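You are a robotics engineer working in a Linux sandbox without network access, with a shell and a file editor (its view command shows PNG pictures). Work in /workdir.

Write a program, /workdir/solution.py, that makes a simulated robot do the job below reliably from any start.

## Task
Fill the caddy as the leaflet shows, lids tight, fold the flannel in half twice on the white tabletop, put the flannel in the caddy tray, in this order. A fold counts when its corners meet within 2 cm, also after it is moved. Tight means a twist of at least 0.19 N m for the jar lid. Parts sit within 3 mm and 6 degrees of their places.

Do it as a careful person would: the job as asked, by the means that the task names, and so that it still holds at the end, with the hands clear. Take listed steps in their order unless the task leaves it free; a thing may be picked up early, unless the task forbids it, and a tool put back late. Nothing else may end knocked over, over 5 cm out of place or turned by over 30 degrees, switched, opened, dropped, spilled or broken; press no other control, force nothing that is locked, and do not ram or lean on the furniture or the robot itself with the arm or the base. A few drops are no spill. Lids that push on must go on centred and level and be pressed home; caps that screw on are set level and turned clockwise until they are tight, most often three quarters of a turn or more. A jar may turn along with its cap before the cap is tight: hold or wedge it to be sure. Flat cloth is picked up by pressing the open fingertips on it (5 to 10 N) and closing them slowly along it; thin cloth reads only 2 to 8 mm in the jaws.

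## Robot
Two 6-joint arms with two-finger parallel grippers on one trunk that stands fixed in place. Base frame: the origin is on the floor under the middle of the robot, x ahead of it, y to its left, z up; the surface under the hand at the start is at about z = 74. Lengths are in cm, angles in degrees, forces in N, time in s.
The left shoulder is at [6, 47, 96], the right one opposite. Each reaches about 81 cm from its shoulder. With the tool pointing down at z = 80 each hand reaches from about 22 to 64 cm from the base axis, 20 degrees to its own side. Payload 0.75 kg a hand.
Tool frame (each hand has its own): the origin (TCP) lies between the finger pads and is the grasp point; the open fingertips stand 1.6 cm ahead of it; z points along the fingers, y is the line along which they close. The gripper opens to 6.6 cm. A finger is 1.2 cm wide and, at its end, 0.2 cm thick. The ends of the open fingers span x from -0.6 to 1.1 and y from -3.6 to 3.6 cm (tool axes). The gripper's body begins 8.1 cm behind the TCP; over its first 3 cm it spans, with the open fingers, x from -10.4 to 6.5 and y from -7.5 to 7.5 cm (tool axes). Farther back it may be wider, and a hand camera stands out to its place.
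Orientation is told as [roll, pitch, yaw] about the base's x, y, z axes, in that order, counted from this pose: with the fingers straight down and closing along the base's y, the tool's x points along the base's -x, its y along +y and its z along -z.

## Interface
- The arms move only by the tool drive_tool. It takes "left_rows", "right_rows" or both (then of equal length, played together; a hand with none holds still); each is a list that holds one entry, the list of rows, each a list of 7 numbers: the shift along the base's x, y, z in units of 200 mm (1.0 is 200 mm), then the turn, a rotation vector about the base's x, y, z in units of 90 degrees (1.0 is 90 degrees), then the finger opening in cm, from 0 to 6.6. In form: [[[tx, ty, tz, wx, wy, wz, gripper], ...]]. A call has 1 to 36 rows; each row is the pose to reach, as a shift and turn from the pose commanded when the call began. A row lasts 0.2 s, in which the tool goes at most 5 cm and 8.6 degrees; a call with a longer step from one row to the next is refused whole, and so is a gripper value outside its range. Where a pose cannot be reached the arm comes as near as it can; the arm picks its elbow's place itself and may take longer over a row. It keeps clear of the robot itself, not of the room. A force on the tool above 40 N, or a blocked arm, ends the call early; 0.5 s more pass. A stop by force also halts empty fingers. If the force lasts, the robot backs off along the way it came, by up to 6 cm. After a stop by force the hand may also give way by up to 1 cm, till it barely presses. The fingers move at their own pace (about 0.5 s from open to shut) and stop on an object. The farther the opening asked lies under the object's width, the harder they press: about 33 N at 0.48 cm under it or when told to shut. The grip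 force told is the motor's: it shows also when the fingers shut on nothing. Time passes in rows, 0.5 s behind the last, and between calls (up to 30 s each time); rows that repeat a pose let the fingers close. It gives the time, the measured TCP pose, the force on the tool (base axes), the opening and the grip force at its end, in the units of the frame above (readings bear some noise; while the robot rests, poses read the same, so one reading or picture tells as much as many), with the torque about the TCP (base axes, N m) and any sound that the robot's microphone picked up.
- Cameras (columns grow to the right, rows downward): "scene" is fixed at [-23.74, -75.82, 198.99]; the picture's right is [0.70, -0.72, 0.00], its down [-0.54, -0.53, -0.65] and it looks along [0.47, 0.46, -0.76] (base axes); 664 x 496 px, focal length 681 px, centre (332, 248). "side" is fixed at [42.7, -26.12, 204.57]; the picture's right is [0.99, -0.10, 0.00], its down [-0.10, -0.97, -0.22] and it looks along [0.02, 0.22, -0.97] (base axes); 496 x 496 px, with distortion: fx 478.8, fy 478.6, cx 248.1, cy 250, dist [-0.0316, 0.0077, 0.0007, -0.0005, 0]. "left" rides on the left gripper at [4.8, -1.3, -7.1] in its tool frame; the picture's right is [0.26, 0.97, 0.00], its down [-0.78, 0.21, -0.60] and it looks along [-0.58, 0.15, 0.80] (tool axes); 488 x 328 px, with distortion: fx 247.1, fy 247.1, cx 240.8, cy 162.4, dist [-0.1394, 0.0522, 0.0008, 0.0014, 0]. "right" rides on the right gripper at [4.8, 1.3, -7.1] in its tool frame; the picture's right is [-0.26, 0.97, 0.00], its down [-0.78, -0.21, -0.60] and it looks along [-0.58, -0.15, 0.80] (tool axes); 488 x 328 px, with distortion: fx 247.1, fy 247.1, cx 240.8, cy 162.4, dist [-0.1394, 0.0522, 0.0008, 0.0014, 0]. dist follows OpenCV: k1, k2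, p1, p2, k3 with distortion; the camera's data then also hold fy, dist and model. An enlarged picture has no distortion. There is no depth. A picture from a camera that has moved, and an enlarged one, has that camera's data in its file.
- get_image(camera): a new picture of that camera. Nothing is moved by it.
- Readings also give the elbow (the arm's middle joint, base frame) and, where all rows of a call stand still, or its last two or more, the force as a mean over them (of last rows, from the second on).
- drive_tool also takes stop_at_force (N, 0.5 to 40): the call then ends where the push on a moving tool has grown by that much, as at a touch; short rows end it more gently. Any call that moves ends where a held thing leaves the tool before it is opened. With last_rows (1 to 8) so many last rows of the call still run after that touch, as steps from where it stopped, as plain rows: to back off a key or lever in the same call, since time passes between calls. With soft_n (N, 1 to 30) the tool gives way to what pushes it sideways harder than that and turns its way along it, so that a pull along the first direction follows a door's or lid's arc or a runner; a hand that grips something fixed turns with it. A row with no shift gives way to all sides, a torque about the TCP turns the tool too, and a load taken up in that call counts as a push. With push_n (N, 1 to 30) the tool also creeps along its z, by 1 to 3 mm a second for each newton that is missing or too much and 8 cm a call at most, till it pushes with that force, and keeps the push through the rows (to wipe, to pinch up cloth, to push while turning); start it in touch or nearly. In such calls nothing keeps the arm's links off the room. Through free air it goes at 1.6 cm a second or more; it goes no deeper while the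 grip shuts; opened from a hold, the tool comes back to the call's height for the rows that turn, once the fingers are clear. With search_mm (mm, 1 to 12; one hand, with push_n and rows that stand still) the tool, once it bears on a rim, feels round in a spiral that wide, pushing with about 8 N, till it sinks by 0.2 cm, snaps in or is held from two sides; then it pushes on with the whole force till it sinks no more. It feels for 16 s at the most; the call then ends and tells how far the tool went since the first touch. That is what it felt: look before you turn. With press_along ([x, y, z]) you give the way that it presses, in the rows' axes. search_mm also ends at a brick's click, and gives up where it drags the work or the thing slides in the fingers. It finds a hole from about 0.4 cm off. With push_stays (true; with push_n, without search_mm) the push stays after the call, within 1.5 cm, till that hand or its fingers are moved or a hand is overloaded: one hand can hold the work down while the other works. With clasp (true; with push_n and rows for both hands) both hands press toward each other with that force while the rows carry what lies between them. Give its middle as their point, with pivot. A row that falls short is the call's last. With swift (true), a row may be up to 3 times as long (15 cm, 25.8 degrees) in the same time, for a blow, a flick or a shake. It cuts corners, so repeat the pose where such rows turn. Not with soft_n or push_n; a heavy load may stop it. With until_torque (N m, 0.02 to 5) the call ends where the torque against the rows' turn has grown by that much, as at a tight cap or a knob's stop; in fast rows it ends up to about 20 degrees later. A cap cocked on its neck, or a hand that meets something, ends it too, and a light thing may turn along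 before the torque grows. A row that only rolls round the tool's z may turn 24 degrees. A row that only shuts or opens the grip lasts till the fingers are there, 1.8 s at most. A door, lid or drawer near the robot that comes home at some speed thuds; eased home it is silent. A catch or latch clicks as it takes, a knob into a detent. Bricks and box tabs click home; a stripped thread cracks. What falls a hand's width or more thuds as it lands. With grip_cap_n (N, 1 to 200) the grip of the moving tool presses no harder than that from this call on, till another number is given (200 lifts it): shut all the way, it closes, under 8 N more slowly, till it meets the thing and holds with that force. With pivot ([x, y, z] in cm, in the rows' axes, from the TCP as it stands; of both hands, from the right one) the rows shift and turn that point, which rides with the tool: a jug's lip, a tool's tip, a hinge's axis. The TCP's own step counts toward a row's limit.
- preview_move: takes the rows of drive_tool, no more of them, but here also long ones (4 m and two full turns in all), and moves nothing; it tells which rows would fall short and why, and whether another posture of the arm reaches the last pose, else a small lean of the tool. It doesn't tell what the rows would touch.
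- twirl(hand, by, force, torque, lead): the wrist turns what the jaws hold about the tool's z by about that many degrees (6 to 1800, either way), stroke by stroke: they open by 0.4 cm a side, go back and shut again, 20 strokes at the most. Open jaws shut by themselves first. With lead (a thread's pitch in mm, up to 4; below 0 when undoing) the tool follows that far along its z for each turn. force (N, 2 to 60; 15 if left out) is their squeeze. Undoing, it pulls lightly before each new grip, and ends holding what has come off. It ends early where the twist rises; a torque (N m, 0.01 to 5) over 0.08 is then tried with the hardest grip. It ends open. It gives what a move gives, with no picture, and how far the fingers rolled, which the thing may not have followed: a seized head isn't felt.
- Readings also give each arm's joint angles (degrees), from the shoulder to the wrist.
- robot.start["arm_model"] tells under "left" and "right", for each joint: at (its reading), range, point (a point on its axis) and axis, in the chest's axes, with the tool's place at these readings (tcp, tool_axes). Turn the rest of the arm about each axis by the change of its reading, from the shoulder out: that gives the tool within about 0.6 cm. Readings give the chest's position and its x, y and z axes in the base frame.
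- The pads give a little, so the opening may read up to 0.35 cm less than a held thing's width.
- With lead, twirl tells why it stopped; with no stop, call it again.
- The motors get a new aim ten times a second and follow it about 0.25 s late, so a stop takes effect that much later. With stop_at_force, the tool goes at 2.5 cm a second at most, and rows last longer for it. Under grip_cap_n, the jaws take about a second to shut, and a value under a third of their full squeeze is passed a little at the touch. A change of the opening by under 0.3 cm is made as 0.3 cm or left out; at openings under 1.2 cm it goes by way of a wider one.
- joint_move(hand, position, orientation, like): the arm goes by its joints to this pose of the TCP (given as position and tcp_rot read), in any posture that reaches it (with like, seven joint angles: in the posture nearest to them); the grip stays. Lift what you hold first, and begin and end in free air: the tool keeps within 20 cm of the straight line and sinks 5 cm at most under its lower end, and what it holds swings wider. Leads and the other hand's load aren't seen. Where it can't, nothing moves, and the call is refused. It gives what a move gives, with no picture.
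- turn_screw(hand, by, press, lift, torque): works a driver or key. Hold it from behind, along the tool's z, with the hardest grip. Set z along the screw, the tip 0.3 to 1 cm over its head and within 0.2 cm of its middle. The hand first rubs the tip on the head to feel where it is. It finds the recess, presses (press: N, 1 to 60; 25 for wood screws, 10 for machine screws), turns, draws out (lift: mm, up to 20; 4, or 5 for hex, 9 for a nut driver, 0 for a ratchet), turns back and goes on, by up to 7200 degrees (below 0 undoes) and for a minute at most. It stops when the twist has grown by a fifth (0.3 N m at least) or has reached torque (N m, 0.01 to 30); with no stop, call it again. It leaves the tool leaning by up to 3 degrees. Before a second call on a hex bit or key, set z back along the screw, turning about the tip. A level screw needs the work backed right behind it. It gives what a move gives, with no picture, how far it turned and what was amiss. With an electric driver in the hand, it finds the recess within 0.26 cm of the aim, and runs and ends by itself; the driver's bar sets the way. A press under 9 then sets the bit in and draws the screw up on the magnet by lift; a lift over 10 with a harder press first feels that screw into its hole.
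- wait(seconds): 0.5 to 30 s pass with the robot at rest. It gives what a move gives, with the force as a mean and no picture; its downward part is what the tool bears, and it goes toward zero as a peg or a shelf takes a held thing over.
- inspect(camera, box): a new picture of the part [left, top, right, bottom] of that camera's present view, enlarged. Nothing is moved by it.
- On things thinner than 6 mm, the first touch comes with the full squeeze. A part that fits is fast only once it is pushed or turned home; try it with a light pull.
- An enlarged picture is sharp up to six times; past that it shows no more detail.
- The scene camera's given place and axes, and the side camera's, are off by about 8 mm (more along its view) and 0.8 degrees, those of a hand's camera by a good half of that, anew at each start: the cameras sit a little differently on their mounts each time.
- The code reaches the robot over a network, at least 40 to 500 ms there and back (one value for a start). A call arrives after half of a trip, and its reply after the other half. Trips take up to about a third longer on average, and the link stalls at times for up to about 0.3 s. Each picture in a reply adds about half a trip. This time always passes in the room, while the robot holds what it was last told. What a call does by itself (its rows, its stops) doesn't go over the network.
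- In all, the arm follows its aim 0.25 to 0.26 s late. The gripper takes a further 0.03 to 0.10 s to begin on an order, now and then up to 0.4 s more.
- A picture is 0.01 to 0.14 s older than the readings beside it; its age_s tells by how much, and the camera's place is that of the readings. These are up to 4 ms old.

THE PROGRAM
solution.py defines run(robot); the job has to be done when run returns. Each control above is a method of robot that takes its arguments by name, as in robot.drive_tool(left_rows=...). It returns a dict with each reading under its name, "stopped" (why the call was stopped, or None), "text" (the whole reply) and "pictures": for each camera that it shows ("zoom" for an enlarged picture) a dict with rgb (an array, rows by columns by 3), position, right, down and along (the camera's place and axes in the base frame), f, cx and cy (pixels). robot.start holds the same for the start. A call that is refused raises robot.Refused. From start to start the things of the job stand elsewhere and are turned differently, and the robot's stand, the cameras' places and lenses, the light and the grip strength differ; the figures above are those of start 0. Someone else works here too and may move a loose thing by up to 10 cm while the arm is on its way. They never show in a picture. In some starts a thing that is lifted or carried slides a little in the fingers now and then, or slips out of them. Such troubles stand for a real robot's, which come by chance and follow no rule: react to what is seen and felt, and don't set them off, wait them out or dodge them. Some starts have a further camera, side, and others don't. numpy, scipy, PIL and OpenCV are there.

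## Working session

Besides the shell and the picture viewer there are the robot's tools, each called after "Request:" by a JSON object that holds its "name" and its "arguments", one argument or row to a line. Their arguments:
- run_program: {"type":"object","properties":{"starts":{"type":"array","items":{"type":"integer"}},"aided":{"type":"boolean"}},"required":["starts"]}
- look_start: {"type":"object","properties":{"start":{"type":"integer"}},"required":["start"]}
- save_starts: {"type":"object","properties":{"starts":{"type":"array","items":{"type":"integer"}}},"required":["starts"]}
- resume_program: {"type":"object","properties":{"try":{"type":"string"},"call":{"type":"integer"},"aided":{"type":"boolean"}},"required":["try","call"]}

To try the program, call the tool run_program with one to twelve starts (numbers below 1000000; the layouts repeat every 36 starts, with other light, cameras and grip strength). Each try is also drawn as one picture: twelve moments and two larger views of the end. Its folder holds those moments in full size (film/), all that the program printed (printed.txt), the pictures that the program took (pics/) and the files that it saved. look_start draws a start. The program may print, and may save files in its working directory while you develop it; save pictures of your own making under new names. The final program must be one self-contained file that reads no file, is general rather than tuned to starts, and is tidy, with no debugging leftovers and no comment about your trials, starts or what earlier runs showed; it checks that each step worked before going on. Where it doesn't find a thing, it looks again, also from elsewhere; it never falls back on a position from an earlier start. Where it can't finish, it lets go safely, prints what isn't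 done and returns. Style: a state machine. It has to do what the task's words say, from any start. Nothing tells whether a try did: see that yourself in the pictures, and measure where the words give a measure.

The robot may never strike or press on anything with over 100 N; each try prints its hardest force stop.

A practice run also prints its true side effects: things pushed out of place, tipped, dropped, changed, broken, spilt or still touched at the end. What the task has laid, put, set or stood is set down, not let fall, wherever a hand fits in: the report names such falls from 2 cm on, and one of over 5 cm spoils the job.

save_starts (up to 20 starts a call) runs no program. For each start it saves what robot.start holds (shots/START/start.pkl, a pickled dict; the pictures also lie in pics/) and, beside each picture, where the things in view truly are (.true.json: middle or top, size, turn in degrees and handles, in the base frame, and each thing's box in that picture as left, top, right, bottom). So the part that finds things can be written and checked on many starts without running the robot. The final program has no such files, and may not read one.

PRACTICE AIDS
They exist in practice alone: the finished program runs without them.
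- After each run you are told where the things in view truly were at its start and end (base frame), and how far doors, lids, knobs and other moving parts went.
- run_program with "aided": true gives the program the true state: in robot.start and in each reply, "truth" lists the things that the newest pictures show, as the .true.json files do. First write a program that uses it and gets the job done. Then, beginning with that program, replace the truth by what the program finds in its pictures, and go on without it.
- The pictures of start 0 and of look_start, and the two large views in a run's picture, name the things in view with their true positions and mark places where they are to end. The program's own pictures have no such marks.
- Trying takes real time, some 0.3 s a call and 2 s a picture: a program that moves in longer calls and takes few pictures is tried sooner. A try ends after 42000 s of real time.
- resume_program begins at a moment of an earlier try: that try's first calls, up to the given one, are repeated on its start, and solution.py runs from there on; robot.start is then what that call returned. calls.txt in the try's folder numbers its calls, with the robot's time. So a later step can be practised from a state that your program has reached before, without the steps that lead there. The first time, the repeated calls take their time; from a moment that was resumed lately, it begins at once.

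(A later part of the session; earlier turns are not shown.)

```bash
cd /workdir && cat src/00_head.py src/10_geometry.py src/20_arm.py src/70_outline.py src/77_stowing.py
```

```text
"""Fill the care caddy, fold the flannel twice and lay it in the caddy's tray."""

import itertools
import math
from collections import namedtuple

import cv2
import numpy as np
from scipy.optimize import least_squares
from scipy.spatial.transform import Rotation

TABLE_Z = 74.0


class Trouble(Exception):
    """A step did not work."""
# ---------------------------------------------------------------- geometry

UP = np.array([0.0, 0.0, 1.0])
HAND_DOWN = np.diag([-1.0, 1.0, -1.0])


def frame(rotation=None, origin=(0.0, 0.0, 0.0)):
    pose = np.eye(4)
    pose[:3, 3] = origin
    if rotation is not None:
        pose[:3, :3] = rotation
    return pose


def turn(vector):
    """Rotation matrix of a rotation vector in radians."""
    return cv2.Rodrigues(np.asarray(vector, float))[0]


def turn_of(rotation):
    return Rotation.from_matrix(rotation).as_rotvec()


def rot_x(angle):
    c, s = math.cos(angle), math.sin(angle)
    return np.array([[1, 0, 0], [0, c, -s], [0, s, c]])


def rot_y(angle):
    c, s = math.cos(angle), math.sin(angle)
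    return np.array([[c, 0, s], [0, 1, 0], [-s, 0, c]])


def rot_z(angle):
    c, s = math.cos(angle), math.sin(angle)
    return np.array([[c, -s, 0], [s, c, 0], [0, 0, 1]])


def nudge(step):
    """Pose made of a shift (cm) and a rotation vector (degrees)."""
    return frame(turn(np.radians(step[3:6])), step[:3])


def shifted(pose, by):
    return frame(pose[:3, :3], pose[:3, 3] + by)


def inverse(pose):
    return frame(pose[:3, :3].T, -pose[:3, :3].T @ pose[:3, 3])


def carry(pose, points):
    return np.asarray(points, float) @ pose[:3, :3].T + pose[:3, 3]


def length(vector):
    return np.linalg.norm(vector, axis=-1)


def unit(vector):
    return vector / np.maximum(length(vector), 1e-9)[..., None]


def heading(vector):
    return math.atan2(vector[1], vector[0])


def toward(angle):
    return np.array([math.cos(angle), math.sin(angle), 0.0])


def at_height(point, z):
    return np.array([point[0], point[1], z], float)


def wrap(angle):
    return (angle + math.pi) % (2 * math.pi) - math.pi


def angle_between(a, b):
    return math.degrees(math.acos(np.clip(np.dot(unit(a), unit(b)), -1, 1)))


def swing(a, b):
    """Rotation vector of the shortest turn from direction a to direction b."""
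    return unit(np.cross(a, b)) * math.radians(angle_between(a, b))


def hand_rotation(yaw, lean=0.0, lean_heading=None):
    """Fingers down, turned by yaw, then tipped by lean toward lean_heading."""
    way = toward(yaw if lean_heading is None else lean_heading)
    return turn(np.cross(way, UP) * lean) @ rot_z(yaw) @ HAND_DOWN
TIP = np.array([0.0, 0.0, 1.6])


class Arm:
    """One arm: where it truly is, and which commands take it to a pose.

    The joints read off by constant angles (zero) and the camera sits a little
    off its given place (mount); both are found by calibration. Each joint also
    rests beside its command, by its sag under gravity and by its friction.
    """

    OPEN = 6.6
    SAG = np.radians([0.0, 0.14, 0.11, 0.42, 0.40, 0.0])
    FRICTION = np.radians([0.14, 0.19, 0.10, 0.15, 0.18, 0.16])
    GIVE = np.radians([0.14, 0.14, 0.11, 0.42, 0.40, 0.40])
    LOAD_FRICTION = np.radians([0.0, 0.08, 0.08, 0.0, 0.0, 0.0])

    def __init__(self, side, start):
        self.side = side
        self.kin = Kinematics(start["arm_model"][side], np.array(start["chest position"]))
        self.read(start)
        self.zero = np.zeros(6)
        self.given_mount = inverse(self.kin.forward(self.q)) @ given_pose(start["pictures"][side])
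        self.mount = self.given_mount
        self.lag = self.slack(self.q)[0]
        self.grip = self.OPEN

    def read(self, reply):
        side = self.side
        turned = Rotation.from_euler("xyz", reply[side + "_tcp_rot"], degrees=True).as_matrix()
        self.q = self.kin.backward(frame(turned @ HAND_DOWN, reply[side + "_position"]))
        self.width = reply[side + "_grip_width"]
        self.force = np.array(reply.get(side + "_mean force") or reply[side + "_contact_force"])
        self.moment = np.array(reply[side + "_moment"])

    @property
    def pose(self):
        return self.pose_at(self.q)

    @property
    def place(self):
        return self.pose[:3, 3]

    @property
    def tip(self):
        """The point between the fingertips."""
        return carry(self.pose, TIP)

    @property
    def lowest(self):
        """The height of the fingertips' lowest corner."""
        corners = [TIP + (x, side * (self.width / 2 + 0.1), 0) for x in (-0.6, 0.6) for side in (-1, 1)]
        return carry(self.pose, corners)[:, 2].min()

    def pose_at(self, q):
        return self.kin.forward(q + self.zero)

    def joints_for(self, pose):
        return self.kin.backward(pose) - self.zero

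    def reaches(self, pose, elbow=32.0, twist=80.0):
        """Whether the pose is in reach, clear of joint limits and of a stretched elbow."""
        q = self.joints_for(pose)
        margin = np.radians([5, 3, 3, 175 - twist, 4, 6])
        return bool(np.all(q > self.kin.low + margin) and np.all(q < self.kin.high - margin)
                    and math.radians(elbow) < q[2] < math.radians(152) and q[4] > 0.25)

    def bearing(self, point):
        return heading(point - self.kin.shoulder)

    def slack(self, q):
        """Middle and half width of the band in which a command moves no joint."""
        pose, axes, pivots = self.kin.chain(q)
        weights = ((7.8, (pivots[1] + pivots[2]) / 2, 2), (7.8, (pivots[2] + pivots[3]) / 2, 3),
                   (8.8, pivots[4] + 9.0 * pose[:3, 2] - 1.5 * pose[:3, 0], 6))
        load = np.zeros(6)
        for weight, point, joints in weights:
            load[:joints] += (axes * np.cross((point - pivots) / 100, -weight * UP)).sum(1)[:joints]
        return -self.SAG * load, self.FRICTION + self.LOAD_FRICTION * np.abs(load)

    def line(self, goal, pace, start=None, least=2):
        """Joint angles, one set a row, along a straight line with a soft start and end."""
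        q0 = self.q if start is None else start
        q1, begin = self.joints_for(goal), self.pose_at(q0)
        shift = goal[:3, 3] - begin[:3, 3]
        tip = swing(begin[:3, 2], goal[:3, 2])
        turning = math.degrees(length(tip) + abs(q1[5] - q0[5]) / 2)
        count = max(least, math.ceil(1.3 * max(length(shift) / pace, turning / min(7.0, 3 * pace))))
        steps = np.minimum(np.minimum(np.arange(1, count + 1), np.arange(count, 0, -1)),
                           max(1.0, count / 4))
        path = []
        for part in np.cumsum(steps) / steps.sum():
            pose = frame(turn(tip * part) @ begin[:3, :3], begin[:3, 3] + shift * part)
            path.append(np.append(self.joints_for(pose)[:5], q0[5] + (q1[5] - q0[5]) * part))
        return path

    def route(self, goals, pace):
        path = []
        for goal in goals:
            path += self.line(goal, pace, path[-1] if path else None)
        return path

    def commands(self, path):
        """Joint commands that make the joints follow the path despite sag and friction."""
        middle, half = self.slack(self.q)
        side = np.clip((self.lag - middle) / half, -1, 1)
        result, before = [], self.q
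        for q in path:
            side = np.clip(side + (q - before) / math.radians(0.04), -1, 1)
            middle, half = self.slack(q)
            result.append(q + middle + half * side)
            before = q
        return result

    def pressing(self, command, force):
        """The command, moved on so far that the fingertips bear down with that force."""
        return command + self.GIVE * self.kin.torques(command, -force * UP, carry(self.kin.forward(command), TIP))

    def relax(self, gain):
        """In free air the lag lies within the slack: draw the estimate toward it."""
        middle, half = self.slack(self.q)
        self.lag += gain * (np.clip(self.lag, middle - half, middle + half) - self.lag)


class Rig:
    """Both arms, and the calls that move them."""

    def __init__(self, robot):
        self.robot = robot
        self.left = Arm("left", robot.start)
        self.right = Arm("right", robot.start)
        self.arms = (self.left, self.right)

    def other(self, arm):
        return self.right if arm is self.left else self.left

    def call(self, name, **arguments):
        aims = [arm.q + arm.lag for arm in self.arms]
        reply = getattr(self.robot, name)(**arguments)
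        for arm, aim in zip(self.arms, aims):
            arm.read(reply)
            arm.lag = aim - arm.q
        return reply

    def play(self, commands, grips=None, **options):
        """Send joint commands ({arm: one a row}); returns why the arms stopped early, or None."""
        arms = list(commands)
        count = max(len(commands[arm]) for arm in arms)
        tracks = {}
        for arm in arms:
            grip = np.atleast_1d((grips or {}).get(arm, arm.grip))
            tracks[arm] = np.array([np.append(commands[arm][min(k, len(commands[arm]) - 1)],
                                              grip[min(k, len(grip) - 1)]) for k in range(count)])
        tracks = self.subdivide(tracks)
        while len(tracks[arms[0]]):
            rows = {arm: self.rows(arm, tracks[arm][:36]) for arm in arms}
            count = min(len(some) for some in rows.values())
            reply = self.call("drive_tool", **{arm.side + "_rows": [rows[arm][:count]] for arm in arms},
                              **options)
            for arm in arms:
                arm.grip = float(tracks[arm][count - 1, 6])
                arm.lag = tracks[arm][count - 1, :6] - arm.q
                tracks[arm] = tracks[arm][count:]
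            if reply["stopped"]:
                for arm in arms:
                    arm.lag = np.zeros(6)
                return reply["stopped"]
            if "out of reach" in reply["text"]:
                for arm in arms:
                    arm.lag = arm.slack(arm.q)[0]
                return "a hand is out of reach"
        return None

    @staticmethod
    def subdivide(tracks):
        """Put in rows wherever a step would be longer than the robot takes."""
        last = {arm: np.append(arm.q + arm.lag, tracks[arm][0, 6]) for arm in tracks}
        result = {arm: [] for arm in tracks}
        for rows in zip(*tracks.values()):
            need = 1
            for arm, row in zip(tracks, rows):
                step = inverse(arm.kin.forward(last[arm])) @ arm.kin.forward(row)
                need = max(need, math.ceil(length(step[:3, 3]) / 4.6),
                           math.ceil(math.degrees(length(turn_of(step[:3, :3]))) / 8.0))
            for arm, row in zip(tracks, rows):
                result[arm] += list(np.linspace(last[arm], row, need + 1)[1:])
                last[arm] = row
        return {arm: np.array(rows) for arm, rows in result.items()}

    @staticmethod
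    def rows(arm, track):
        """The track's first rows, as far as they stay within a half turn."""
        base, rows = arm.kin.forward(arm.q + arm.lag), []
        for row in track:
            pose = arm.kin.forward(row)
            turned = np.degrees(turn_of(pose[:3, :3] @ base[:3, :3].T))
            if length(turned) > 170:
                break
            rows.append([float(v) for v in (*(pose[:3, 3] - base[:3, 3]) / 20, *turned / 90,
                                            np.clip(row[6], 0, Arm.OPEN))])
        return rows

    def follow(self, paths, grips=None, touching=False, **options):
        """Run joint paths ({arm: path}); a stop is a trouble."""
        stop = self.play({arm: arm.commands(path) for arm, path in paths.items()}, grips, **options)
        if stop:
            raise Trouble(stop)
        if not touching:
            for arm in paths:
                arm.relax(0.6)

    def move(self, arm, *goals, pace=3.5, grip=None, touching=False):
        self.follow({arm: arm.route(goals, pace)}, None if grip is None else {arm: grip}, touching)

    def move_all(self, goals, pace=3.5, grip=None):
        """Move the hands at once, each to its goal ({arm: pose})."""
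        self.follow({arm: arm.line(goal, pace) for arm, goal in goals.items()},
                    None if grip is None else dict.fromkeys(goals, grip))

    def settle(self, arm, goal, tip=0.0, within=0.05, tries=6):
        """Correct the hand until the point that far ahead of the TCP is on its goal."""
        for attempt in range(tries + 1):
            miss = carry(goal, tip * UP) - carry(arm.pose, tip * UP)
            if (length(miss[:2]) < within and abs(miss[2]) < 3 * within) or attempt == tries:
                return length(miss[:2])
            self.follow({arm: arm.line(goal, 1.0, least=3)})

    def press(self, arm, goal, force, pace=0.6):
        """Move to the goal and bear down there; returns how far the hand stays above it."""
        commands = arm.commands(arm.line(goal, pace, least=3))
        forces = np.linspace(0, force, 2 + math.ceil(force / 4))[1:]
        stop = self.play({arm: commands + [arm.pressing(commands[-1], f) for f in forces]})
        if stop:
            raise Trouble(stop)
        return arm.place[2] - goal[2, 3]

    def set_grip(self, arm, width, rows=2, **options):
        widths = np.linspace(arm.grip, width, rows + 1)[1:] if rows > 2 else width
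        return self.play({arm: [arm.q + arm.lag] * rows}, {arm: widths}, **options)
# ---------------------------------------------------------------- the flannel's outline

SHEET = 29.7
NEAR, RIGHT, FAR, LEFT = range(4)


class Outline:
    """The flannel seen from above: its near left, near right, far right and far left corner.

    Once it is folded, the side that counts as near is the one with the last fold.
    """

    def __init__(self, corners):
        self.corners = corners
        self.middle = at_height(corners.mean(0), TABLE_Z)
        self.forward = unit(corners[2] + corners[3] - corners[0] - corners[1])
        self.pose = frame(rot_z(heading(self.forward)), self.middle)
        self.sides = length(corners - np.roll(corners, -1, axis=0))
        self.depth, self.width = self.sides[[RIGHT, LEFT]].mean(), self.sides[[NEAR, FAR]].mean()

    @staticmethod
    def placed(x, y, yaw, depth, width):
        corners = [(a * depth / 2, b * width / 2, 0.2) for a, b in ((-1, 1), (-1, -1), (1, -1), (1, 1))]
        return Outline(carry(table_pose(x, y, yaw), corners))

    @property
    def folds(self):
        return int(self.depth < 0.72 * SHEET) + int(self.width < 0.72 * SHEET)

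    @property
    def border(self):
        return np.linspace(self.corners, np.roll(self.corners, -1, axis=0), 12).reshape(-1, 3)

    def inward(self, side):
        return np.cross(UP, unit(self.corners[(side + 1) % 4] - self.corners[side]))

    def spot(self, side, inset):
        """The point that far inward of a side's middle."""
        middle = (self.corners[side] + self.corners[(side + 1) % 4]) / 2
        return at_height(middle, TABLE_Z) + inset * self.inward(side)

    def lies_as(self, other, shift=1.5, turning=4.0):
        return length(self.middle - other.middle) < shift and angle_between(self.forward, other.forward) < turning


def cloth_border(view, z):
    """Points on the flannel's border, as far as the picture shows it, taken to lie at height z."""
    mask = ((view.material("purple") > 0.5) & (view.clear > 0)).astype(np.uint8)
    mask = cv2.morphologyEx(mask, cv2.MORPH_OPEN, np.ones((3, 3), np.uint8))
    contours = cv2.findContours(mask, cv2.RETR_EXTERNAL, cv2.CHAIN_APPROX_NONE)[0]
    contours = [c[:, 0].astype(float) for c in contours if cv2.contourArea(c) > 0.002 * mask.size]
    if not contours:
        return np.zeros((0, 3))
    uv = np.vstack(contours)
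    normals = np.vstack([unit(np.roll(c, -4, axis=0) - np.roll(c, 4, axis=0))[:, ::-1] * [-1, 1] for c in contours])
    offsets = np.arange(-5.0, 5.1, 0.5)
    line = uv[:, None] + offsets[:, None] * normals[:, None]
    tint = sample(view.image[..., 2] - view.image[..., 1], line)
    inside, outside = tint[:, :3].mean(1), tint[:, -3:].mean(1)
    share = np.clip((tint - outside[:, None]) / np.maximum(inside - outside, 1e-3)[:, None], 0, 1)
    uv = uv + (0.5 * share.sum(1) - 5.25)[:, None] * normals
    good = (sample(view.clear, line).min(1) > 0.99) & (inside - outside > 0.05)
    points = view.on_level(uv[good], z)
    return points[(length(points - view.eye) < 2.6 * (view.eye[2] - z)) & (points[:, 0] < 74.0)]


def box_around(points, forward):
    """The smallest rectangle around the points: near left, near right, far right and far left corner."""
    box = cv2.boxPoints(cv2.minAreaRect(points[:, :2].astype(np.float32))).astype(float)
    box = np.column_stack([box, np.full(4, points[0, 2])])
    turns = [wrap(heading(corner - box.mean(0)) - heading(forward)) for corner in box]
    box = box[np.argsort(turns)]
    return min((np.roll(box, k, axis=0) for k in range(4)), key=lambda c: -unit(c[2] + c[3] - c[0] - c[1]) @ forward)


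def fit_sides(corners, points, reaches=(2.0, 0.8, 0.4)):
    """Move each side of a quadrilateral onto the points near it.

    Returns the new corners and, for each side, the share of its length that is seen in place.
    """
    for reach in reaches:
        lines, seen = [], []
        for a, b in zip(corners, np.roll(corners, -1, axis=0)):
            out = np.cross(unit(b - a), UP)
            part, off = (points - a) @ (b - a) / length(b - a) ** 2, (points - a) @ out
            near = (np.abs(part - 0.5) < 0.47) & (np.abs(off) < reach)
            terms, ends = np.column_stack([1 - part, part])[near], np.zeros(2)
            for _ in range(4):
                weighted = terms.T / (1 + ((off[near] - terms @ ends) / (reach / 3)) ** 2)
                ends = np.linalg.solve(weighted @ terms + [[0.21, -0.2], [-0.2, 0.21]], weighted @ off[near])
            lines.append(np.cross([*(a + ends[0] * out)[:2], 1.0], [*(b + ends[1] * out)[:2], 1.0]))
            seen.append(len(set((part[near] * 16).astype(int))) / 16)
        meets = np.cross(np.roll(lines, 1, axis=0), lines)
        corners = np.column_stack([meets[:, :2] / meets[:, 2:], corners[:, 2]])
    return corners, np.array(seen)
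# ---------------------------------------------------------------- putting the flannel into the tray

class Stower(Folder):
    """Slips one finger under the packet's fold, and carries it hanging into the tray."""

    JAWS = 5.0
    DEPTH = 5.0

    def scoop_pose(self, packet, depth, height=0.0, width=JAWS + 0.3):
        """The hand lies low, its lower fingertip that deep under the packet's fold."""
        way = packet.inward(NEAR)
        rotation = hand_rotation(heading(way) + math.pi / 2, math.radians(58), heading(way))
        upper = rotation[:, 1] * np.sign(rotation[2, 1])
        return fingertips_at(rotation, packet.spot(NEAR, depth) + height * UP + width / 2 * upper)

    def packet_place(self):
        """Where the packet is to lie for the right hand to get under it."""
        options = [Outline.placed(x, y, yaw, HALF_SHEET, HALF_SHEET)
                   for y in self.LINES + 2 for x, yaw in ((49, 5), (49, 15), (48, 25))]
        return self.first_fit(options, lambda packet: (
            {self.rig.right: [self.scoop_pose(packet, depth) for depth in (-2, self.DEPTH + 1)]}, packet.border),
            "take up the flannel")

    def slide_packet(self, packet, goal):
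        self.drag(packet, goal, {self.rig.left: (-1, 0, -45, 12)}, Arm.OPEN)

    def scoop(self, packet):
        """Slide the lower finger along the table under the fold; returns how much of the packet lies beyond it."""
        rig, arm = self.rig, self.rig.right
        way = packet.inward(NEAR)
        self.scout.travel(arm, frame(hand_rotation(heading(way) + 0.9), packet.spot(NEAR, -6) - 4 * ASIDE + 22 * UP))
        rig.move(arm, self.scoop_pose(packet, -1.5, 8.0), self.scoop_pose(packet, -1.5, 1.2), grip=self.JAWS)
        rig.follow({arm: arm.line(self.scoop_pose(packet, -1.5, 0.6), 1.0, least=3)})
        rig.press(arm, self.scoop_pose(packet, -1.5, -0.1), 4.0, 0.3)
        level, depths = arm.lowest - TABLE_Z, np.linspace(-1.5, self.DEPTH, 16)
        commands = arm.commands([arm.joints_for(self.scoop_pose(packet, depth, level + 0.1 * max(depth - 1, 0)))
                                 for depth in depths])
        self.play({arm: [arm.pressing(command, 2.0 * (depth < 1.5)) for command, depth in zip(commands, depths)]})
        widths = np.linspace(self.JAWS, 0, 9)[1:]
        commands = arm.commands([arm.joints_for(self.scoop_pose(packet, self.DEPTH, level + 2.5 - 0.42 * width, width))
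                                 for width in widths])
        if rig.play({arm: commands + commands[-1:] * 2}, {arm: widths}):
            self.shut({arm: commands[-1]})
        dbg('SCOOP', level, arm.width)  #dbg
        self.check_layers(4, arm)
        return HALF_SHEET - self.DEPTH + 1.0

    def take_up(self, packet):
        """Lift the packet till it hangs; returns how far it hangs below the fingertips."""
        arm, way = self.rig.right, packet.inward(NEAR)
        self.scout.park(self.rig.left)
        hang = self.scoop(packet)
        tip, rotation = arm.tip, hand_rotation(heading(way) + math.pi / 2, math.radians(10), heading(way))
        options = [fingertips_at(rotation, at_height(tip, TABLE_Z + hang + 7) - 11 * way - aside * ASIDE)
                   for aside in range(6, 24, 3)]
        high = self.first_fit(options, lambda pose: ({arm: [pose]}, []), "lift the flannel")
        self.rig.move(arm, shifted(arm.pose, 3 * UP - 1.5 * way), high, pace=1.5)
        self.check_layers(4, arm)
        return hang

    def tray_track(self, hang):
        """The way along which the packet is drawn into the tray, and the hand's poses."""
        arm, caddy = self.rig.right, self.eyes.caddy
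        tray = carry(caddy, [*TRAY_MIDDLE, CADDY_FLOOR + 0.2])

        def track(option):
            way, quarter, lean, outward = option
            rotation = (turn(np.cross(toward(arm.bearing(tray)), UP) * math.radians(outward))
                        @ hand_rotation(heading(way) + quarter * math.pi / 2))
            knots = [(hang + 5, hang + 2.5, lean), (hang + 3, hang, lean), (hang - 2, hang - 3.5, lean), (3, 4, 10),
                     (1, 0.8, 10), (0, 0.8, 10)]
            return lay_track(rotation, tray + (hang - 7.6) * way, way, knots)

        def effort(option):
            roll = abs(arm.joints_for(track(option)[-1])[5] - arm.q[5])
            return option[2] / 10 + option[3] / 6 + roll / 3 + 2 * abs(option[0] @ caddy[:3, 1])

        options = itertools.product((caddy[:3, 0], -caddy[:3, 0], -caddy[:3, 1]), (1, -1), (10, 22), (0, 8, 16, 24))
        option = self.first_fit(sorted(options, key=effort), lambda option: (
            {arm: track(option)[::-3] + [track(option)[0], shifted(track(option)[-1], 2.1 * option[0] + 0.6 * UP)]}, []),
            "lay the flannel into the tray", self.MARGINS[1:])
        dbg('TRAY', option[0] @ caddy[:3, :2], option[1:])  #dbg
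        return option[0], track(option)

    def look_past_cloth(self):
        view = self.eyes.look("right")
        view.clear[cv2.dilate((view.material("purple") > 0.5).astype(np.uint8), np.ones((9, 9), np.uint8)) > 0] = 0
        return view

    def stow(self, packet):
        """Carry the packet into the tray, wherever the caddy now stands. Returns where it should lie."""
        arm = self.rig.right
        hang = self.take_up(packet)
        for _ in range(3):
            way, track = self.tray_track(hang)
            above = shifted(track[len(track) // 2], (Scout.TRAVEL_Z + hang - track[len(track) // 2][2, 3]) * UP)
            self.scout.travel(arm, above, above[2, 3], pace=2.5)
            self.check_layers(4, arm)
            fit = self.scout.caddy_view(self.look_past_cloth(), 4.0)
            if fit:
                self.eyes.caddy = table_pose(*table_values(fit.pose))
                way, track = self.tray_track(hang)
                self.rig.move(arm, shifted(track[0], (above[2, 3] - track[0][2, 3]) * UP), pace=2.5)
                self.lay({arm: track}, way)
                x, y, _ = carry(self.eyes.caddy, [*TRAY_MIDDLE, 0.0])
                return Outline.placed(x, y, math.degrees(heading(-way)), HALF_SHEET, HALF_SHEET)
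            self.scout.find_caddy(self.look_past_cloth)
        raise Trouble("the caddy is not where it was")
```

```bash
cd /workdir && cat src/90_job.py src/50_bench.py src/55_scout.py dev/harness.py dev/show.py dev/exp36.py
```

```text
# ---------------------------------------------------------------- the job

class Job:
    """The state machine: each state does one step, checks it and returns the next state."""

    TRIES = 4

    def __init__(self, robot):
        self.robot = robot
        self.rig = Rig(robot)
        self.eyes = Eyes(self.rig)
        self.bench = Bench(self.eyes)
        self.scout = Scout(self.rig, self.eyes, self.bench)
        self.fitter = Fitter(self.rig, self.eyes, self.bench, self.scout)
        self.folder = Stower(self.rig, self.eyes, self.bench, self.scout)
        self.flannel = Outline.placed(47.0, 7.0, 0.0, SHEET, SHEET)
        self.folds = 0
        self.drags = 0
        self.calibrated = False
        self.to_do = list(PARTS)
        self.troubles = 0

    def run(self):
        state = self.choose
        while state:
            try:
                state = state()
            except (Trouble, self.robot.Refused) as trouble:
                print(f"{state.__name__}: {trouble}")
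                report_trouble(self, state, trouble)  #dbg
                self.troubles += 1
                state = self.recover if self.troubles < self.TRIES else self.give_up

    def choose(self):
        if not self.calibrated:
            return self.calibrate
        if not self.to_do:
            return self.view_flannel
        part = self.to_do[0]
        if part in self.bench.seated:
            return self.secure
        if part not in self.bench.loose:
            return self.survey
        in_reach = self.fitter.plan(self.rig.right, part, self.bench.loose[part]).score > 0.7
        return self.seat if in_reach else self.hand_over

    def calibrate(self):
        self.scout.calibrate()
        self.calibrated, self.troubles = True, 0
        return self.choose

    def survey(self):
        self.scout.survey([part for part in self.to_do if part not in self.bench.loose])
        return self.choose

    def hand_over(self):
        """The left hand stands the next part where the right one can take it."""
        arm, part = self.rig.left, self.to_do[0]
        self.scout.locate(arm, part)
        spot, plan = self.fitter.staging(part)
        self.fitter.pick(arm, part, plan)
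        self.fitter.set_down(arm, part, spot, plan)
        return self.seat

    def seat(self):
        arm, part = self.rig.right, self.to_do[0]
        self.scout.locate(arm, part)
        plan = self.fitter.plan(arm, part, self.bench.loose[part])
        if plan.score < -0.3:
            raise Trouble(f"the right hand cannot take the {part.name} to its seat")
        self.fitter.pick(arm, part, plan)
        self.fitter.insert(arm, part, plan)
        return self.secure

    def secure(self):
        """Tighten the part if it is a lid or cap, and see that it sits right."""
        part = self.to_do[0]
        if part is LID:
            self.fitter.tighten_lid()
        elif part is CAP:
            self.fitter.press_cap()
        else:
            self.scout.travel(self.rig.right, shifted(self.fitter.on_top, 2.5 * UP), self.fitter.on_top[2, 3] + 2.0)
        if not self.fitter.is_seated(part):
            raise Trouble(f"the {part.name} does not sit right")
        tell(self.robot, self.eyes, NAME[part])  #dbg
        self.to_do.pop(0)
        self.troubles = 0
        return self.choose

    def view_flannel(self):
        """See how the flannel lies; that tells what is to be done with it next."""
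        expected = self.flannel
        level = TABLE_Z + 0.1 + 0.1 * expected.folds + CADDY_FLOOR * self.in_tray(expected)
        self.flannel = self.folder.find(expected, level)
        if self.flannel.folds < expected.folds or self.in_tray(expected) > self.in_tray(self.flannel):
            raise Trouble("the flannel does not lie as it was laid")
        if self.flannel.folds > self.folds:
            self.troubles = self.drags = 0
        self.folds = self.flannel.folds
        if self.folds == 2 and self.in_tray(self.flannel):
            return self.finish
        return (self.fold_once, self.fold_twice, self.stow)[self.folds]

    def in_tray(self, outline):
        return bool(np.abs(carry(inverse(self.eyes.caddy), outline.corners)[:, :2] - TRAY_MIDDLE).max() < TRAY_HALF + 0.3)

    def in_place(self, goal, drag):
        """Whether the flannel lies at the goal; if not, it is dragged there and has to be viewed again."""
        if self.drags and self.flannel.lies_as(goal, 1.5 * self.drags, 4.0 * self.drags):
            return True
        if self.drags == self.TRIES:
            raise Trouble("the flannel does not follow the fingers")
        self.drags += 1
        drag(self.flannel, goal)
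        self.flannel = goal
        return False

    def fold_once(self):
        if self.in_place(self.folder.sheet_place(), self.folder.spread):
            self.flannel = self.folder.fold_sheet(self.flannel)
        return self.view_flannel

    def fold_twice(self):
        if self.in_place(self.folder.strip_place(), self.folder.turn_strip):
            self.flannel = self.folder.fold_strip(self.flannel)
        return self.view_flannel

    def stow(self):
        if self.in_place(self.folder.packet_place(), self.folder.slide_packet):
            self.flannel = self.folder.stow(self.flannel)
        return self.view_flannel

    def recover(self):
        """Empty the hands and lift them; what was being handled has to be looked for anew."""
        self.fitter.put_back() if self.to_do else self.folder.put_down()
        self.lift_hands()
        if self.to_do:
            self.bench.loose.pop(self.to_do[0], None)
        return self.choose

    def lift_hands(self):
        for arm in self.rig.arms:
            if arm.place[2] < Scout.TRAVEL_Z:
                self.rig.set_grip(arm, min(arm.width + 1.0, Arm.OPEN))
                self.rig.move(arm, shifted(arm.pose, (Scout.TRAVEL_Z - arm.place[2]) * UP), pace=1.5)

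    def give_up(self):
        for step in (self.fitter.put_back, self.lift_hands):
            try:
                step()
            except (Trouble, self.robot.Refused) as trouble:
                print(f"while letting go: {trouble}")
        print("not done: " + ", ".join(part.name for part in self.to_do))

    def finish(self):
        self.lift_hands()
        print("done")


def run(robot):
    Job(robot).run()
# ---------------------------------------------------------------- what stands where

# Where each part's foot belongs, in the caddy's frame.
SEATS = {part: np.array([*HOLES[hole][:2], HOLE_FLOOR + rise]) for part, hole, rise in (
    (JAR, "jar", 0.0), (SIEVE, "jar", 0.4), (LID, "jar", 4.5), (BOTTLE, "bottle", 0.0),
    (CAP, "bottle", 7.7), (LOUPE, "loupe", 0.0), (BRUSH, "brush", 0.0))}

# The gripper's rail, bracket, camera and wrist as boxes (tool axes): lowest and highest x, half width, back and front z.
HAND_BOXES = ((-3.5, 3.5, 7.5, -12.0, -8.1), (-10.4, 0.0, 3.5, -14.0, -8.1), (2.5, 6.8, 3.7, -11.0, -6.0),
              (-4.0, 4.0, 4.0, -24.0, -8.1))
HAND_CORNERS = np.array([(x, side * y, z) for x, y, z in ((-10.4, 4, -8.1), (6.8, 4, -6), (-3, 7.5, -8.1),
                                                         (3, 7.5, -8.1), (0, 4, 1.6)) for side in (-1, 1)])
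PLATFORM_EDGE, PLATFORM_TOP = 17.5, 84.0


def hand_gap(points, width):
    """How far the hand, open that wide, stays from points given in its own frame."""
    x, y, z = points[:, 0], np.abs(points[:, 1]), points[:, 2]
    low, high, thick = (np.interp(-z, -FINGER[:, 0], FINGER[:, k]) for k in (1, 2, 3))
    boxes = ((low, high, width / 2 + thick, -8.1, FINGER[0, 0]), *HAND_BOXES)
    return min(np.max([a - x, x - b, y - half, back - z, z - front], axis=0).min(initial=9.0)
               for a, b, half, back, front in boxes)


class Bench:
    """The parts' places, and a map of where the tabletop is bare or covered by the flannel."""

    STEP = 0.4

    def __init__(self, eyes):
        self.eyes = eyes
        self.loose = {}
        self.seated = []
        self.grid = table_grid(self.STEP)
        self.bare = np.zeros(self.grid.shape[:2], bool)
        self.cloth = np.zeros(self.grid.shape[:2], bool)
        self.sharpness = np.zeros(self.grid.shape[:2])
        self.far = np.array([58.0, 62.0])

    def seat(self, part):
        return carry(self.eyes.caddy, SEATS[part])

    def standing(self, but=()):
        """Each known part with the place of its foot."""
        places = {**self.loose, **{part: self.seat(part) for part in self.seated}}
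        return {part: place for part, place in places.items() if part not in but}

    def hide_parts(self, view, but=()):
        for part, place in self.standing(but).items():
            view.hide(part.outline + place)

    def obstacles(self, but=(), caddy=True):
        rim = with_height(rectangle(CADDY_HALF, 30)[0], CADDY_TOP if caddy else -9.0)
        return np.vstack([carry(self.eyes.caddy, rim)]
                         + [part.skin + place for part, place in self.standing(but).items()])

    def room_gap(self, pose):
        """How far the hand stays inside the space above the things, and clear of the robot's platform."""
        x, y, z = carry(pose, HAND_CORNERS).T
        return min((self.far[0] + 0.3 * (z - TABLE_Z) - x).min() + 1.0, (self.far[1] - y).min() + 1.0,
                   np.maximum(x - PLATFORM_EDGE, z - PLATFORM_TOP).min())

    def chart(self, view):
        """Enter what a picture shows of the tabletop, where it shows it best."""
        uv = view.project(self.grid)
        sight = self.grid - view.eye
        sharpness = ((sample(view.clear, uv) > 0.99) * (unit(sight) @ view.pose[:3, 2] > 0.6)
                     * np.abs(sight[..., 2]) / length(sight) ** 2)
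        better = sharpness > self.sharpness
        self.bare[better] = sample(view.material("table"), uv)[better] > 0.5
        self.cloth[better] = sample(view.material("purple"), uv)[better] > 0.5
        self.sharpness[better] = sharpness[better]

    def detect(self, view, part):
        """The best fit of a loose, upright part anywhere in the picture, or None."""
        fits = []
        for place in [p for p in colour_blobs(view, part)
                      if self.may_stand_at(p) and angle_between(view.eye - p, UP) < 52][:5]:
            fit = fit_standing(view, part, at_height(place, TABLE_Z), 1.0 + part.top / 5)
            if convinces(fit, part) and self.may_stand_at(fit.pose[:3, 3]):
                fits.append(fit)
        return max(fits, key=merit, default=None)

    def may_stand_at(self, place):
        in_caddy = np.all(np.abs(carry(inverse(self.eyes.caddy), place)[:2]) < CADDY_HALF)
        return 18.0 < place[0] < 72.0 and -45.0 < place[1] < 68.0 and not in_caddy

    def put(self, part, place):
        self.loose[part] = at_height(place, TABLE_Z)
        self.far = np.maximum(self.far, place[:2] + [part.radius + 2.0, 8.0])

    def free_spots(self, part):
        """Places where the part could stand within both hands' reach, the handiest first."""
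        size = 2 * math.ceil((part.radius + 0.6) / self.STEP) + 1
        disc = cv2.getStructuringElement(cv2.MORPH_ELLIPSE, (size, size))
        bare = cv2.morphologyEx(self.bare.astype(np.uint8), cv2.MORPH_CLOSE, np.ones((3, 3), np.uint8))
        on_bare, on_top = (cv2.erode(mask, disc)[::3, ::3] > 0 for mask in (bare, bare | self.cloth))
        spots = self.grid[::3, ::3]
        reach = np.max([length((spots - arm.kin.shoulder)[..., :2]) for arm in self.eyes.rig.arms], axis=0)
        cost = np.maximum(reach, 54.0) + 0.05 * reach + 12.0 * ~on_bare + np.maximum(26.0 - spots[..., 0], 0)
        for other, place in self.standing([part]).items():
            cost += 3.0 * np.maximum(5.0 + other.radius + part.radius / 2 - length((spots - place)[..., :2]), 0)
        off_caddy = (np.abs(carry(inverse(self.eyes.caddy), spots)[..., :2]) - CADDY_HALF).max(-1)
        usable = on_top & (reach < 64.0) & (off_caddy > part.radius + 2.5)
        return spots[usable][np.argsort(cost[usable])]
# ---------------------------------------------------------------- looking for things

class Scout:
    """Moves the cameras about to calibrate the arms and to find caddy and parts."""

    TRAVEL_Z = TABLE_Z + 14.5

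    def __init__(self, rig, eyes, bench):
        self.rig, self.eyes, self.bench = rig, eyes, bench

    def travel(self, arm, goal, level=TRAVEL_Z, grip=None, pace=4.0):
        """Go to a pose, passing over the things with the TCP no lower than that level."""
        ends = [shifted(pose, max(level - pose[2, 3], 0) * UP) for pose in (arm.pose, goal)]
        goals = ends[:1] * bool(arm.place[2] < level - 0.5) + ends[1:] + [goal] * bool(goal[2, 3] < level)
        self.rig.move(arm, *goals, pace=pace, grip=grip)

    def park(self, arm):
        """Take a hand out of the other one's way."""
        place = np.array([30.0, 42.0, 102.0] if arm is self.rig.left else [28.0, -50.0, 102.0])
        if length(arm.place - place) > 3 and arm.place[1] * np.sign(place[1]) < 32:
            self.travel(arm, frame(hand_rotation(arm.bearing(place)), place), pace=4.5)

    def hover(self, arm, x, y, height):
        """Bring the camera as near above a point of the table as the arm gets; False if it cannot."""
        yaw = math.radians(-15 if arm is self.rig.left else 15)
        target = np.array([x, y, TABLE_Z])
        for lean in np.radians([0, 10, 20, 30, 40]):
            pose = aim_camera(arm, hand_rotation(yaw, lean, arm.bearing(target)), target, height + 8.0, 0.36)
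            if arm.reaches(pose, 36) and self.bench.room_gap(pose) > 0:
                if abs(y) < 25 or y * arm.kin.shoulder[1] < 0:
                    self.park(self.rig.other(arm))
                self.travel(arm, pose, pace=4.5)
                return True
        return False

    def overlook(self, arm, x, y, height=28.0):
        return self.eyes.look(arm.side) if self.hover(arm, x, y, height) else None

    def update(self, view, best):
        """Enter the parts that the picture shows better than best ({part: merit}) tells."""
        for part in PARTS:
            fit = None if part in self.bench.seated else self.bench.detect(view, part)
            if fit and merit(fit) > best.get(part, 0):
                best[part] = merit(fit)
                self.bench.put(part, fit.pose[:3, 3])

    def survey(self, wanted=PARTS):
        """Look over the table until the wanted parts are found, and chart it anew."""
        left, right = self.rig.arms
        self.bench.sharpness[:] = 0
        best = {}
        lookouts = [(right, 27, -5), (right, 42, -5), (left, 27, 18), (left, 30, 42), (left, 41, 36), (left, 53, 33),
                    (left, 50, 50), (left, 36, 54), (left, 24, 34), (left, 48, 18), (left, 60, 42), (right, 28, -25),
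                    (right, 54, -15)]
        for count, (arm, x, y) in enumerate(lookouts):
            if count >= 6 and all(part in best for part in wanted):
                break
            view = self.overlook(arm, x, y)
            if view:
                self.bench.chart(view)
                self.update(view, best)
                dbg('survey', arm.side, x, y, {p.name: round(m, 1) for p, m in best.items()})  #dbg
        missing = [part.name for part in wanted if part not in best]
        if missing:
            raise Trouble("not found: " + ", ".join(missing))

    def locate(self, arm, part):
        """Look from above where the part was last seen; failing that, everywhere."""
        best = {}
        view = self.overlook(arm, *self.bench.loose[part][:2], 20.0) if part in self.bench.loose else None
        if view:
            self.update(view, best)
        if part not in best:
            self.survey([part])

    def caddy_view(self, view, doubt):
        """The fit of the caddy near its last known stand, or None."""
        self.bench.hide_parts(view)
        fit = sight_caddy(view, self.eyes.caddy, doubt)
        dbg('caddy_view', doubt, fit.support, fit.count, fit.values, fit.spread)  #dbg
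        tilt = angle_between(fit.pose[:3, 2], UP)
        return fit if fit.support > 0.6 and fit.count > 35 and tilt < 3 + doubt else None

    def find_caddy(self, look=None):
        """Search for the caddy anywhere on the right hand's side of the table."""
        arm, last = self.rig.right, self.eyes.caddy
        near = [] if last is None else [tuple(last[:2, 3])]
        for x, y in near + [(42, -28), (50, -22), (36, -36), (52, -36), (34, -18)]:
            if not self.hover(arm, x, y, 32.0):
                continue
            view = look() if look else self.eyes.look(arm.side)
            score, self.eyes.caddy = search_caddy(view)
            fit = self.caddy_view(view, 4.0)
            dbg('find_caddy', x, y, score, table_values(self.eyes.caddy))  #dbg
            if fit and fit.count > 90:
                self.eyes.caddy = table_pose(*table_values(fit.pose))
                return
            self.eyes.caddy = last
        raise Trouble("the caddy is not in sight")

    def calibrate(self):
        """Show the caddy to each hand's camera from many sides, and fit the arms to the pictures."""
        self.eyes.sightings = []
        self.find_caddy()
        for arm in (self.rig.right, self.rig.left):
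            self.park(self.rig.other(arm))
            seen, misfit = 0, 0.0
            for pose in calibration_poses(arm, self.eyes.caddy, 8):
                self.rig.move(arm, pose, pace=4.5)
                view = self.eyes.look(arm.side, carry(self.eyes.caddy, 2 * UP), 26.0 if seen < 2 else 21.0)
                fit = sight_caddy(view, self.eyes.caddy, 9.0 if seen < 2 else 5.0)
                if fit.support > 0.6 and fit.count > 60:
                    self.eyes.note(arm, view, fit)
                    seen, misfit = seen + 1, self.eyes.adjust()
                dbg('calib', arm.side, arm.place, fit.support, fit.count, misfit, table_values(self.eyes.caddy))  #dbg
            if seen < 6 or misfit > 6:
                raise Trouble("the pictures of the caddy do not agree")
# ---- development harness (never part of the final program) ----
import pickle as _pk, time as _tm, os as _os
class Logged:
    def __init__(self, robot):
        self._r = robot; self.start = robot.start; self.Refused = robot.Refused
        self.n = 0; self.truth = {}
        self._f = open('log.pkl', 'wb')
        self._put('start', {}, robot.start)
    def _put(self, name, kw, r):
        d = {k: v for k, v in r.items() if k != 'pictures'}
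        d['pictures'] = {c: {k: v for k, v in p.items() if k != 'rgb'} for c, p in r.get('pictures', {}).items()}
        for t in r.get('truth') or []: self.truth[t['name']] = t
        _pk.dump((self.n, name, kw, d), self._f); self._f.flush()
    def __getattr__(self, name):
        fn = getattr(self._r, name)
        def call(**kw):
            self.n += 1
            try: r = fn(**kw)
            except self.Refused as e:
                self._put(name, kw, {'refused': str(e)}); raise
            self._put(name, kw, r)
            return r
        return call
_dbg = open('debug.txt', 'w')
def dbg(*a):
    with np.printoptions(precision=2, suppress=True, linewidth=200):
        print(*[round(float(x), 2) if isinstance(x, (float, np.floating)) else x for x in a], file=_dbg, flush=True)

def run(robot):
    import traceback
    try: main(robot)
    except Exception: dbg('CRASH',traceback.format_exc()[-700:])
_shown=[0]
def show(name,view,part,pose):
    im=(np.clip(view.image,0,1.1)**.8/1.08*255).astype(np.uint8)[:,:,::-1].copy()
    e=part.edges(view,pose) if part else caddy_edges(view,pose); uv=view.project(carry(pose,e.points)); c=sample(view.clear,uv)
    for p,k in zip(uv,c):
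        if k>.5: cv2.circle(im,tuple(int(round(x)) for x in p),1,(0,0,255) if part is not SIEVE else (0,255,0),-1)
    _shown[0]+=1; n='%03d_%s_%s'%(_shown[0],name,part.name if part else ''); cv2.imwrite(n+'.jpg',im)
    d=dict(vars(view)); d['maps']={}; d['image']=d['image'].astype(np.float16); d.pop('features'); d['clear']=d['clear'].astype(np.uint8); _pk.dump((d,pose),open(n+'.pk','wb'))
NAME={JAR:'soaking jar',SIEVE:'ring sieve',LID:'jar lid',BOTTLE:'silver wash bottle',CAP:'bottle cap',LOUPE:'eye loupe',BRUSH:'ring brush'}
def tell(robot,eyes,*names):
    T=robot.truth
    if 'caddy' not in T: return
    c=T['caddy']; M=inverse(table_pose(*c['centre'][:2],c['yaw']))
    for n in names:
        t=T.get(n)
        if t: dbg('TRUE',n,carry(M,t['centre']),t['centre'],t.get('tilt'),t.get('foot_top_z'))
def spin(robot):
    T=robot.truth
    return ((T['soaking jar']['yaw']-T['jar lid']['yaw'])%360,T['jar lid']['yaw']) if 'jar lid' in T and 'soaking jar' in T else ''
def report_trouble(job,state,trouble):
    dbg('TROUBLE',job.robot.n,state.__name__,trouble,[(a.place,a.width) for a in job.rig.arms])
    if job.eyes.caddy is not None:
        for c in ('left','right','scene'): show('trouble',job.eyes.look(c),None,job.eyes.caddy)
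    if job.to_do and job.to_do[0] in NAME: tell(job.robot,job.eyes,NAME[job.to_do[0]])
def jpg(name,view): cv2.imwrite(name+'.jpg',(np.clip(view.image,0,1.1)**.8/1.08*255).astype(np.uint8)[:,:,::-1])
def spy_outline(me,o,seen,points):
    robot=me.rig.robot; T=getattr(robot,'truth',{}).get('flannel'); s=''
    if T:
        C=np.array(T['own_corners']); D=length(C[:,None]-C); s='true '+('gaps %s'%np.sort(D[np.triu_indices(4,1)])[:2].round(1) if o.folds==1 else 'spread %.2f %s'%(D.max(),((C-C[1])@o.pose[:3,:2])[[2,0,3]].round(1).ravel()) if o.folds==2 else '')
    dbg('SEEN',robot.n,o.folds,table_values(o.pose).round(1),o.sides.round(1),seen.round(1),s)
def spy_tent(me,label):
    robot=me.rig.robot; L,R=me.rig.arms; T=getattr(robot,'truth',{}).get('flannel'); s=''
    if T:
        C=np.array(T['own_corners']); P=C[np.argsort(np.array(T['own_corners'])[:,0])] if label!='HANG' else C; n,f=P[:2].mean(0),P[2:].mean(0); now=np.array([(f+n)[0]/2,(f+n)[1]/2,math.degrees(heading(f-n)),length(f-n)])
        if label is None: me._t0=now*[1,1,1,0]; me._k=0; dbg('OFF %.2f'%((C[2]+C[3]-C[0]-C[1])[0]/2)); return
        s='dx %.2f dy %.1f rot %.1f len %.1f'%tuple(now-me._t0) if label!='HANG' else 'z%s y%s'%((C-C[1])[[2,0,3],2].round(1),(C-C[1])[[2,0,3],1].round(1))
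    if label:
        me._k=getattr(me,'_k',0)+1; dbg(label,L.width,R.width,s)
        if _os.path.exists('/workdir/cache/pics'): jpg('b%d'%me._k,me.eyes.look('right'))
def main(robot):
    robot=Logged(robot); job=Job(robot); cached_calibration(robot,job.rig,job.eyes,job.scout); job.calibrated=True; job.run()
    job.scout.park(job.rig.right); job.eyes.look('scene'); tell(robot,job.eyes,*NAME.values())
```

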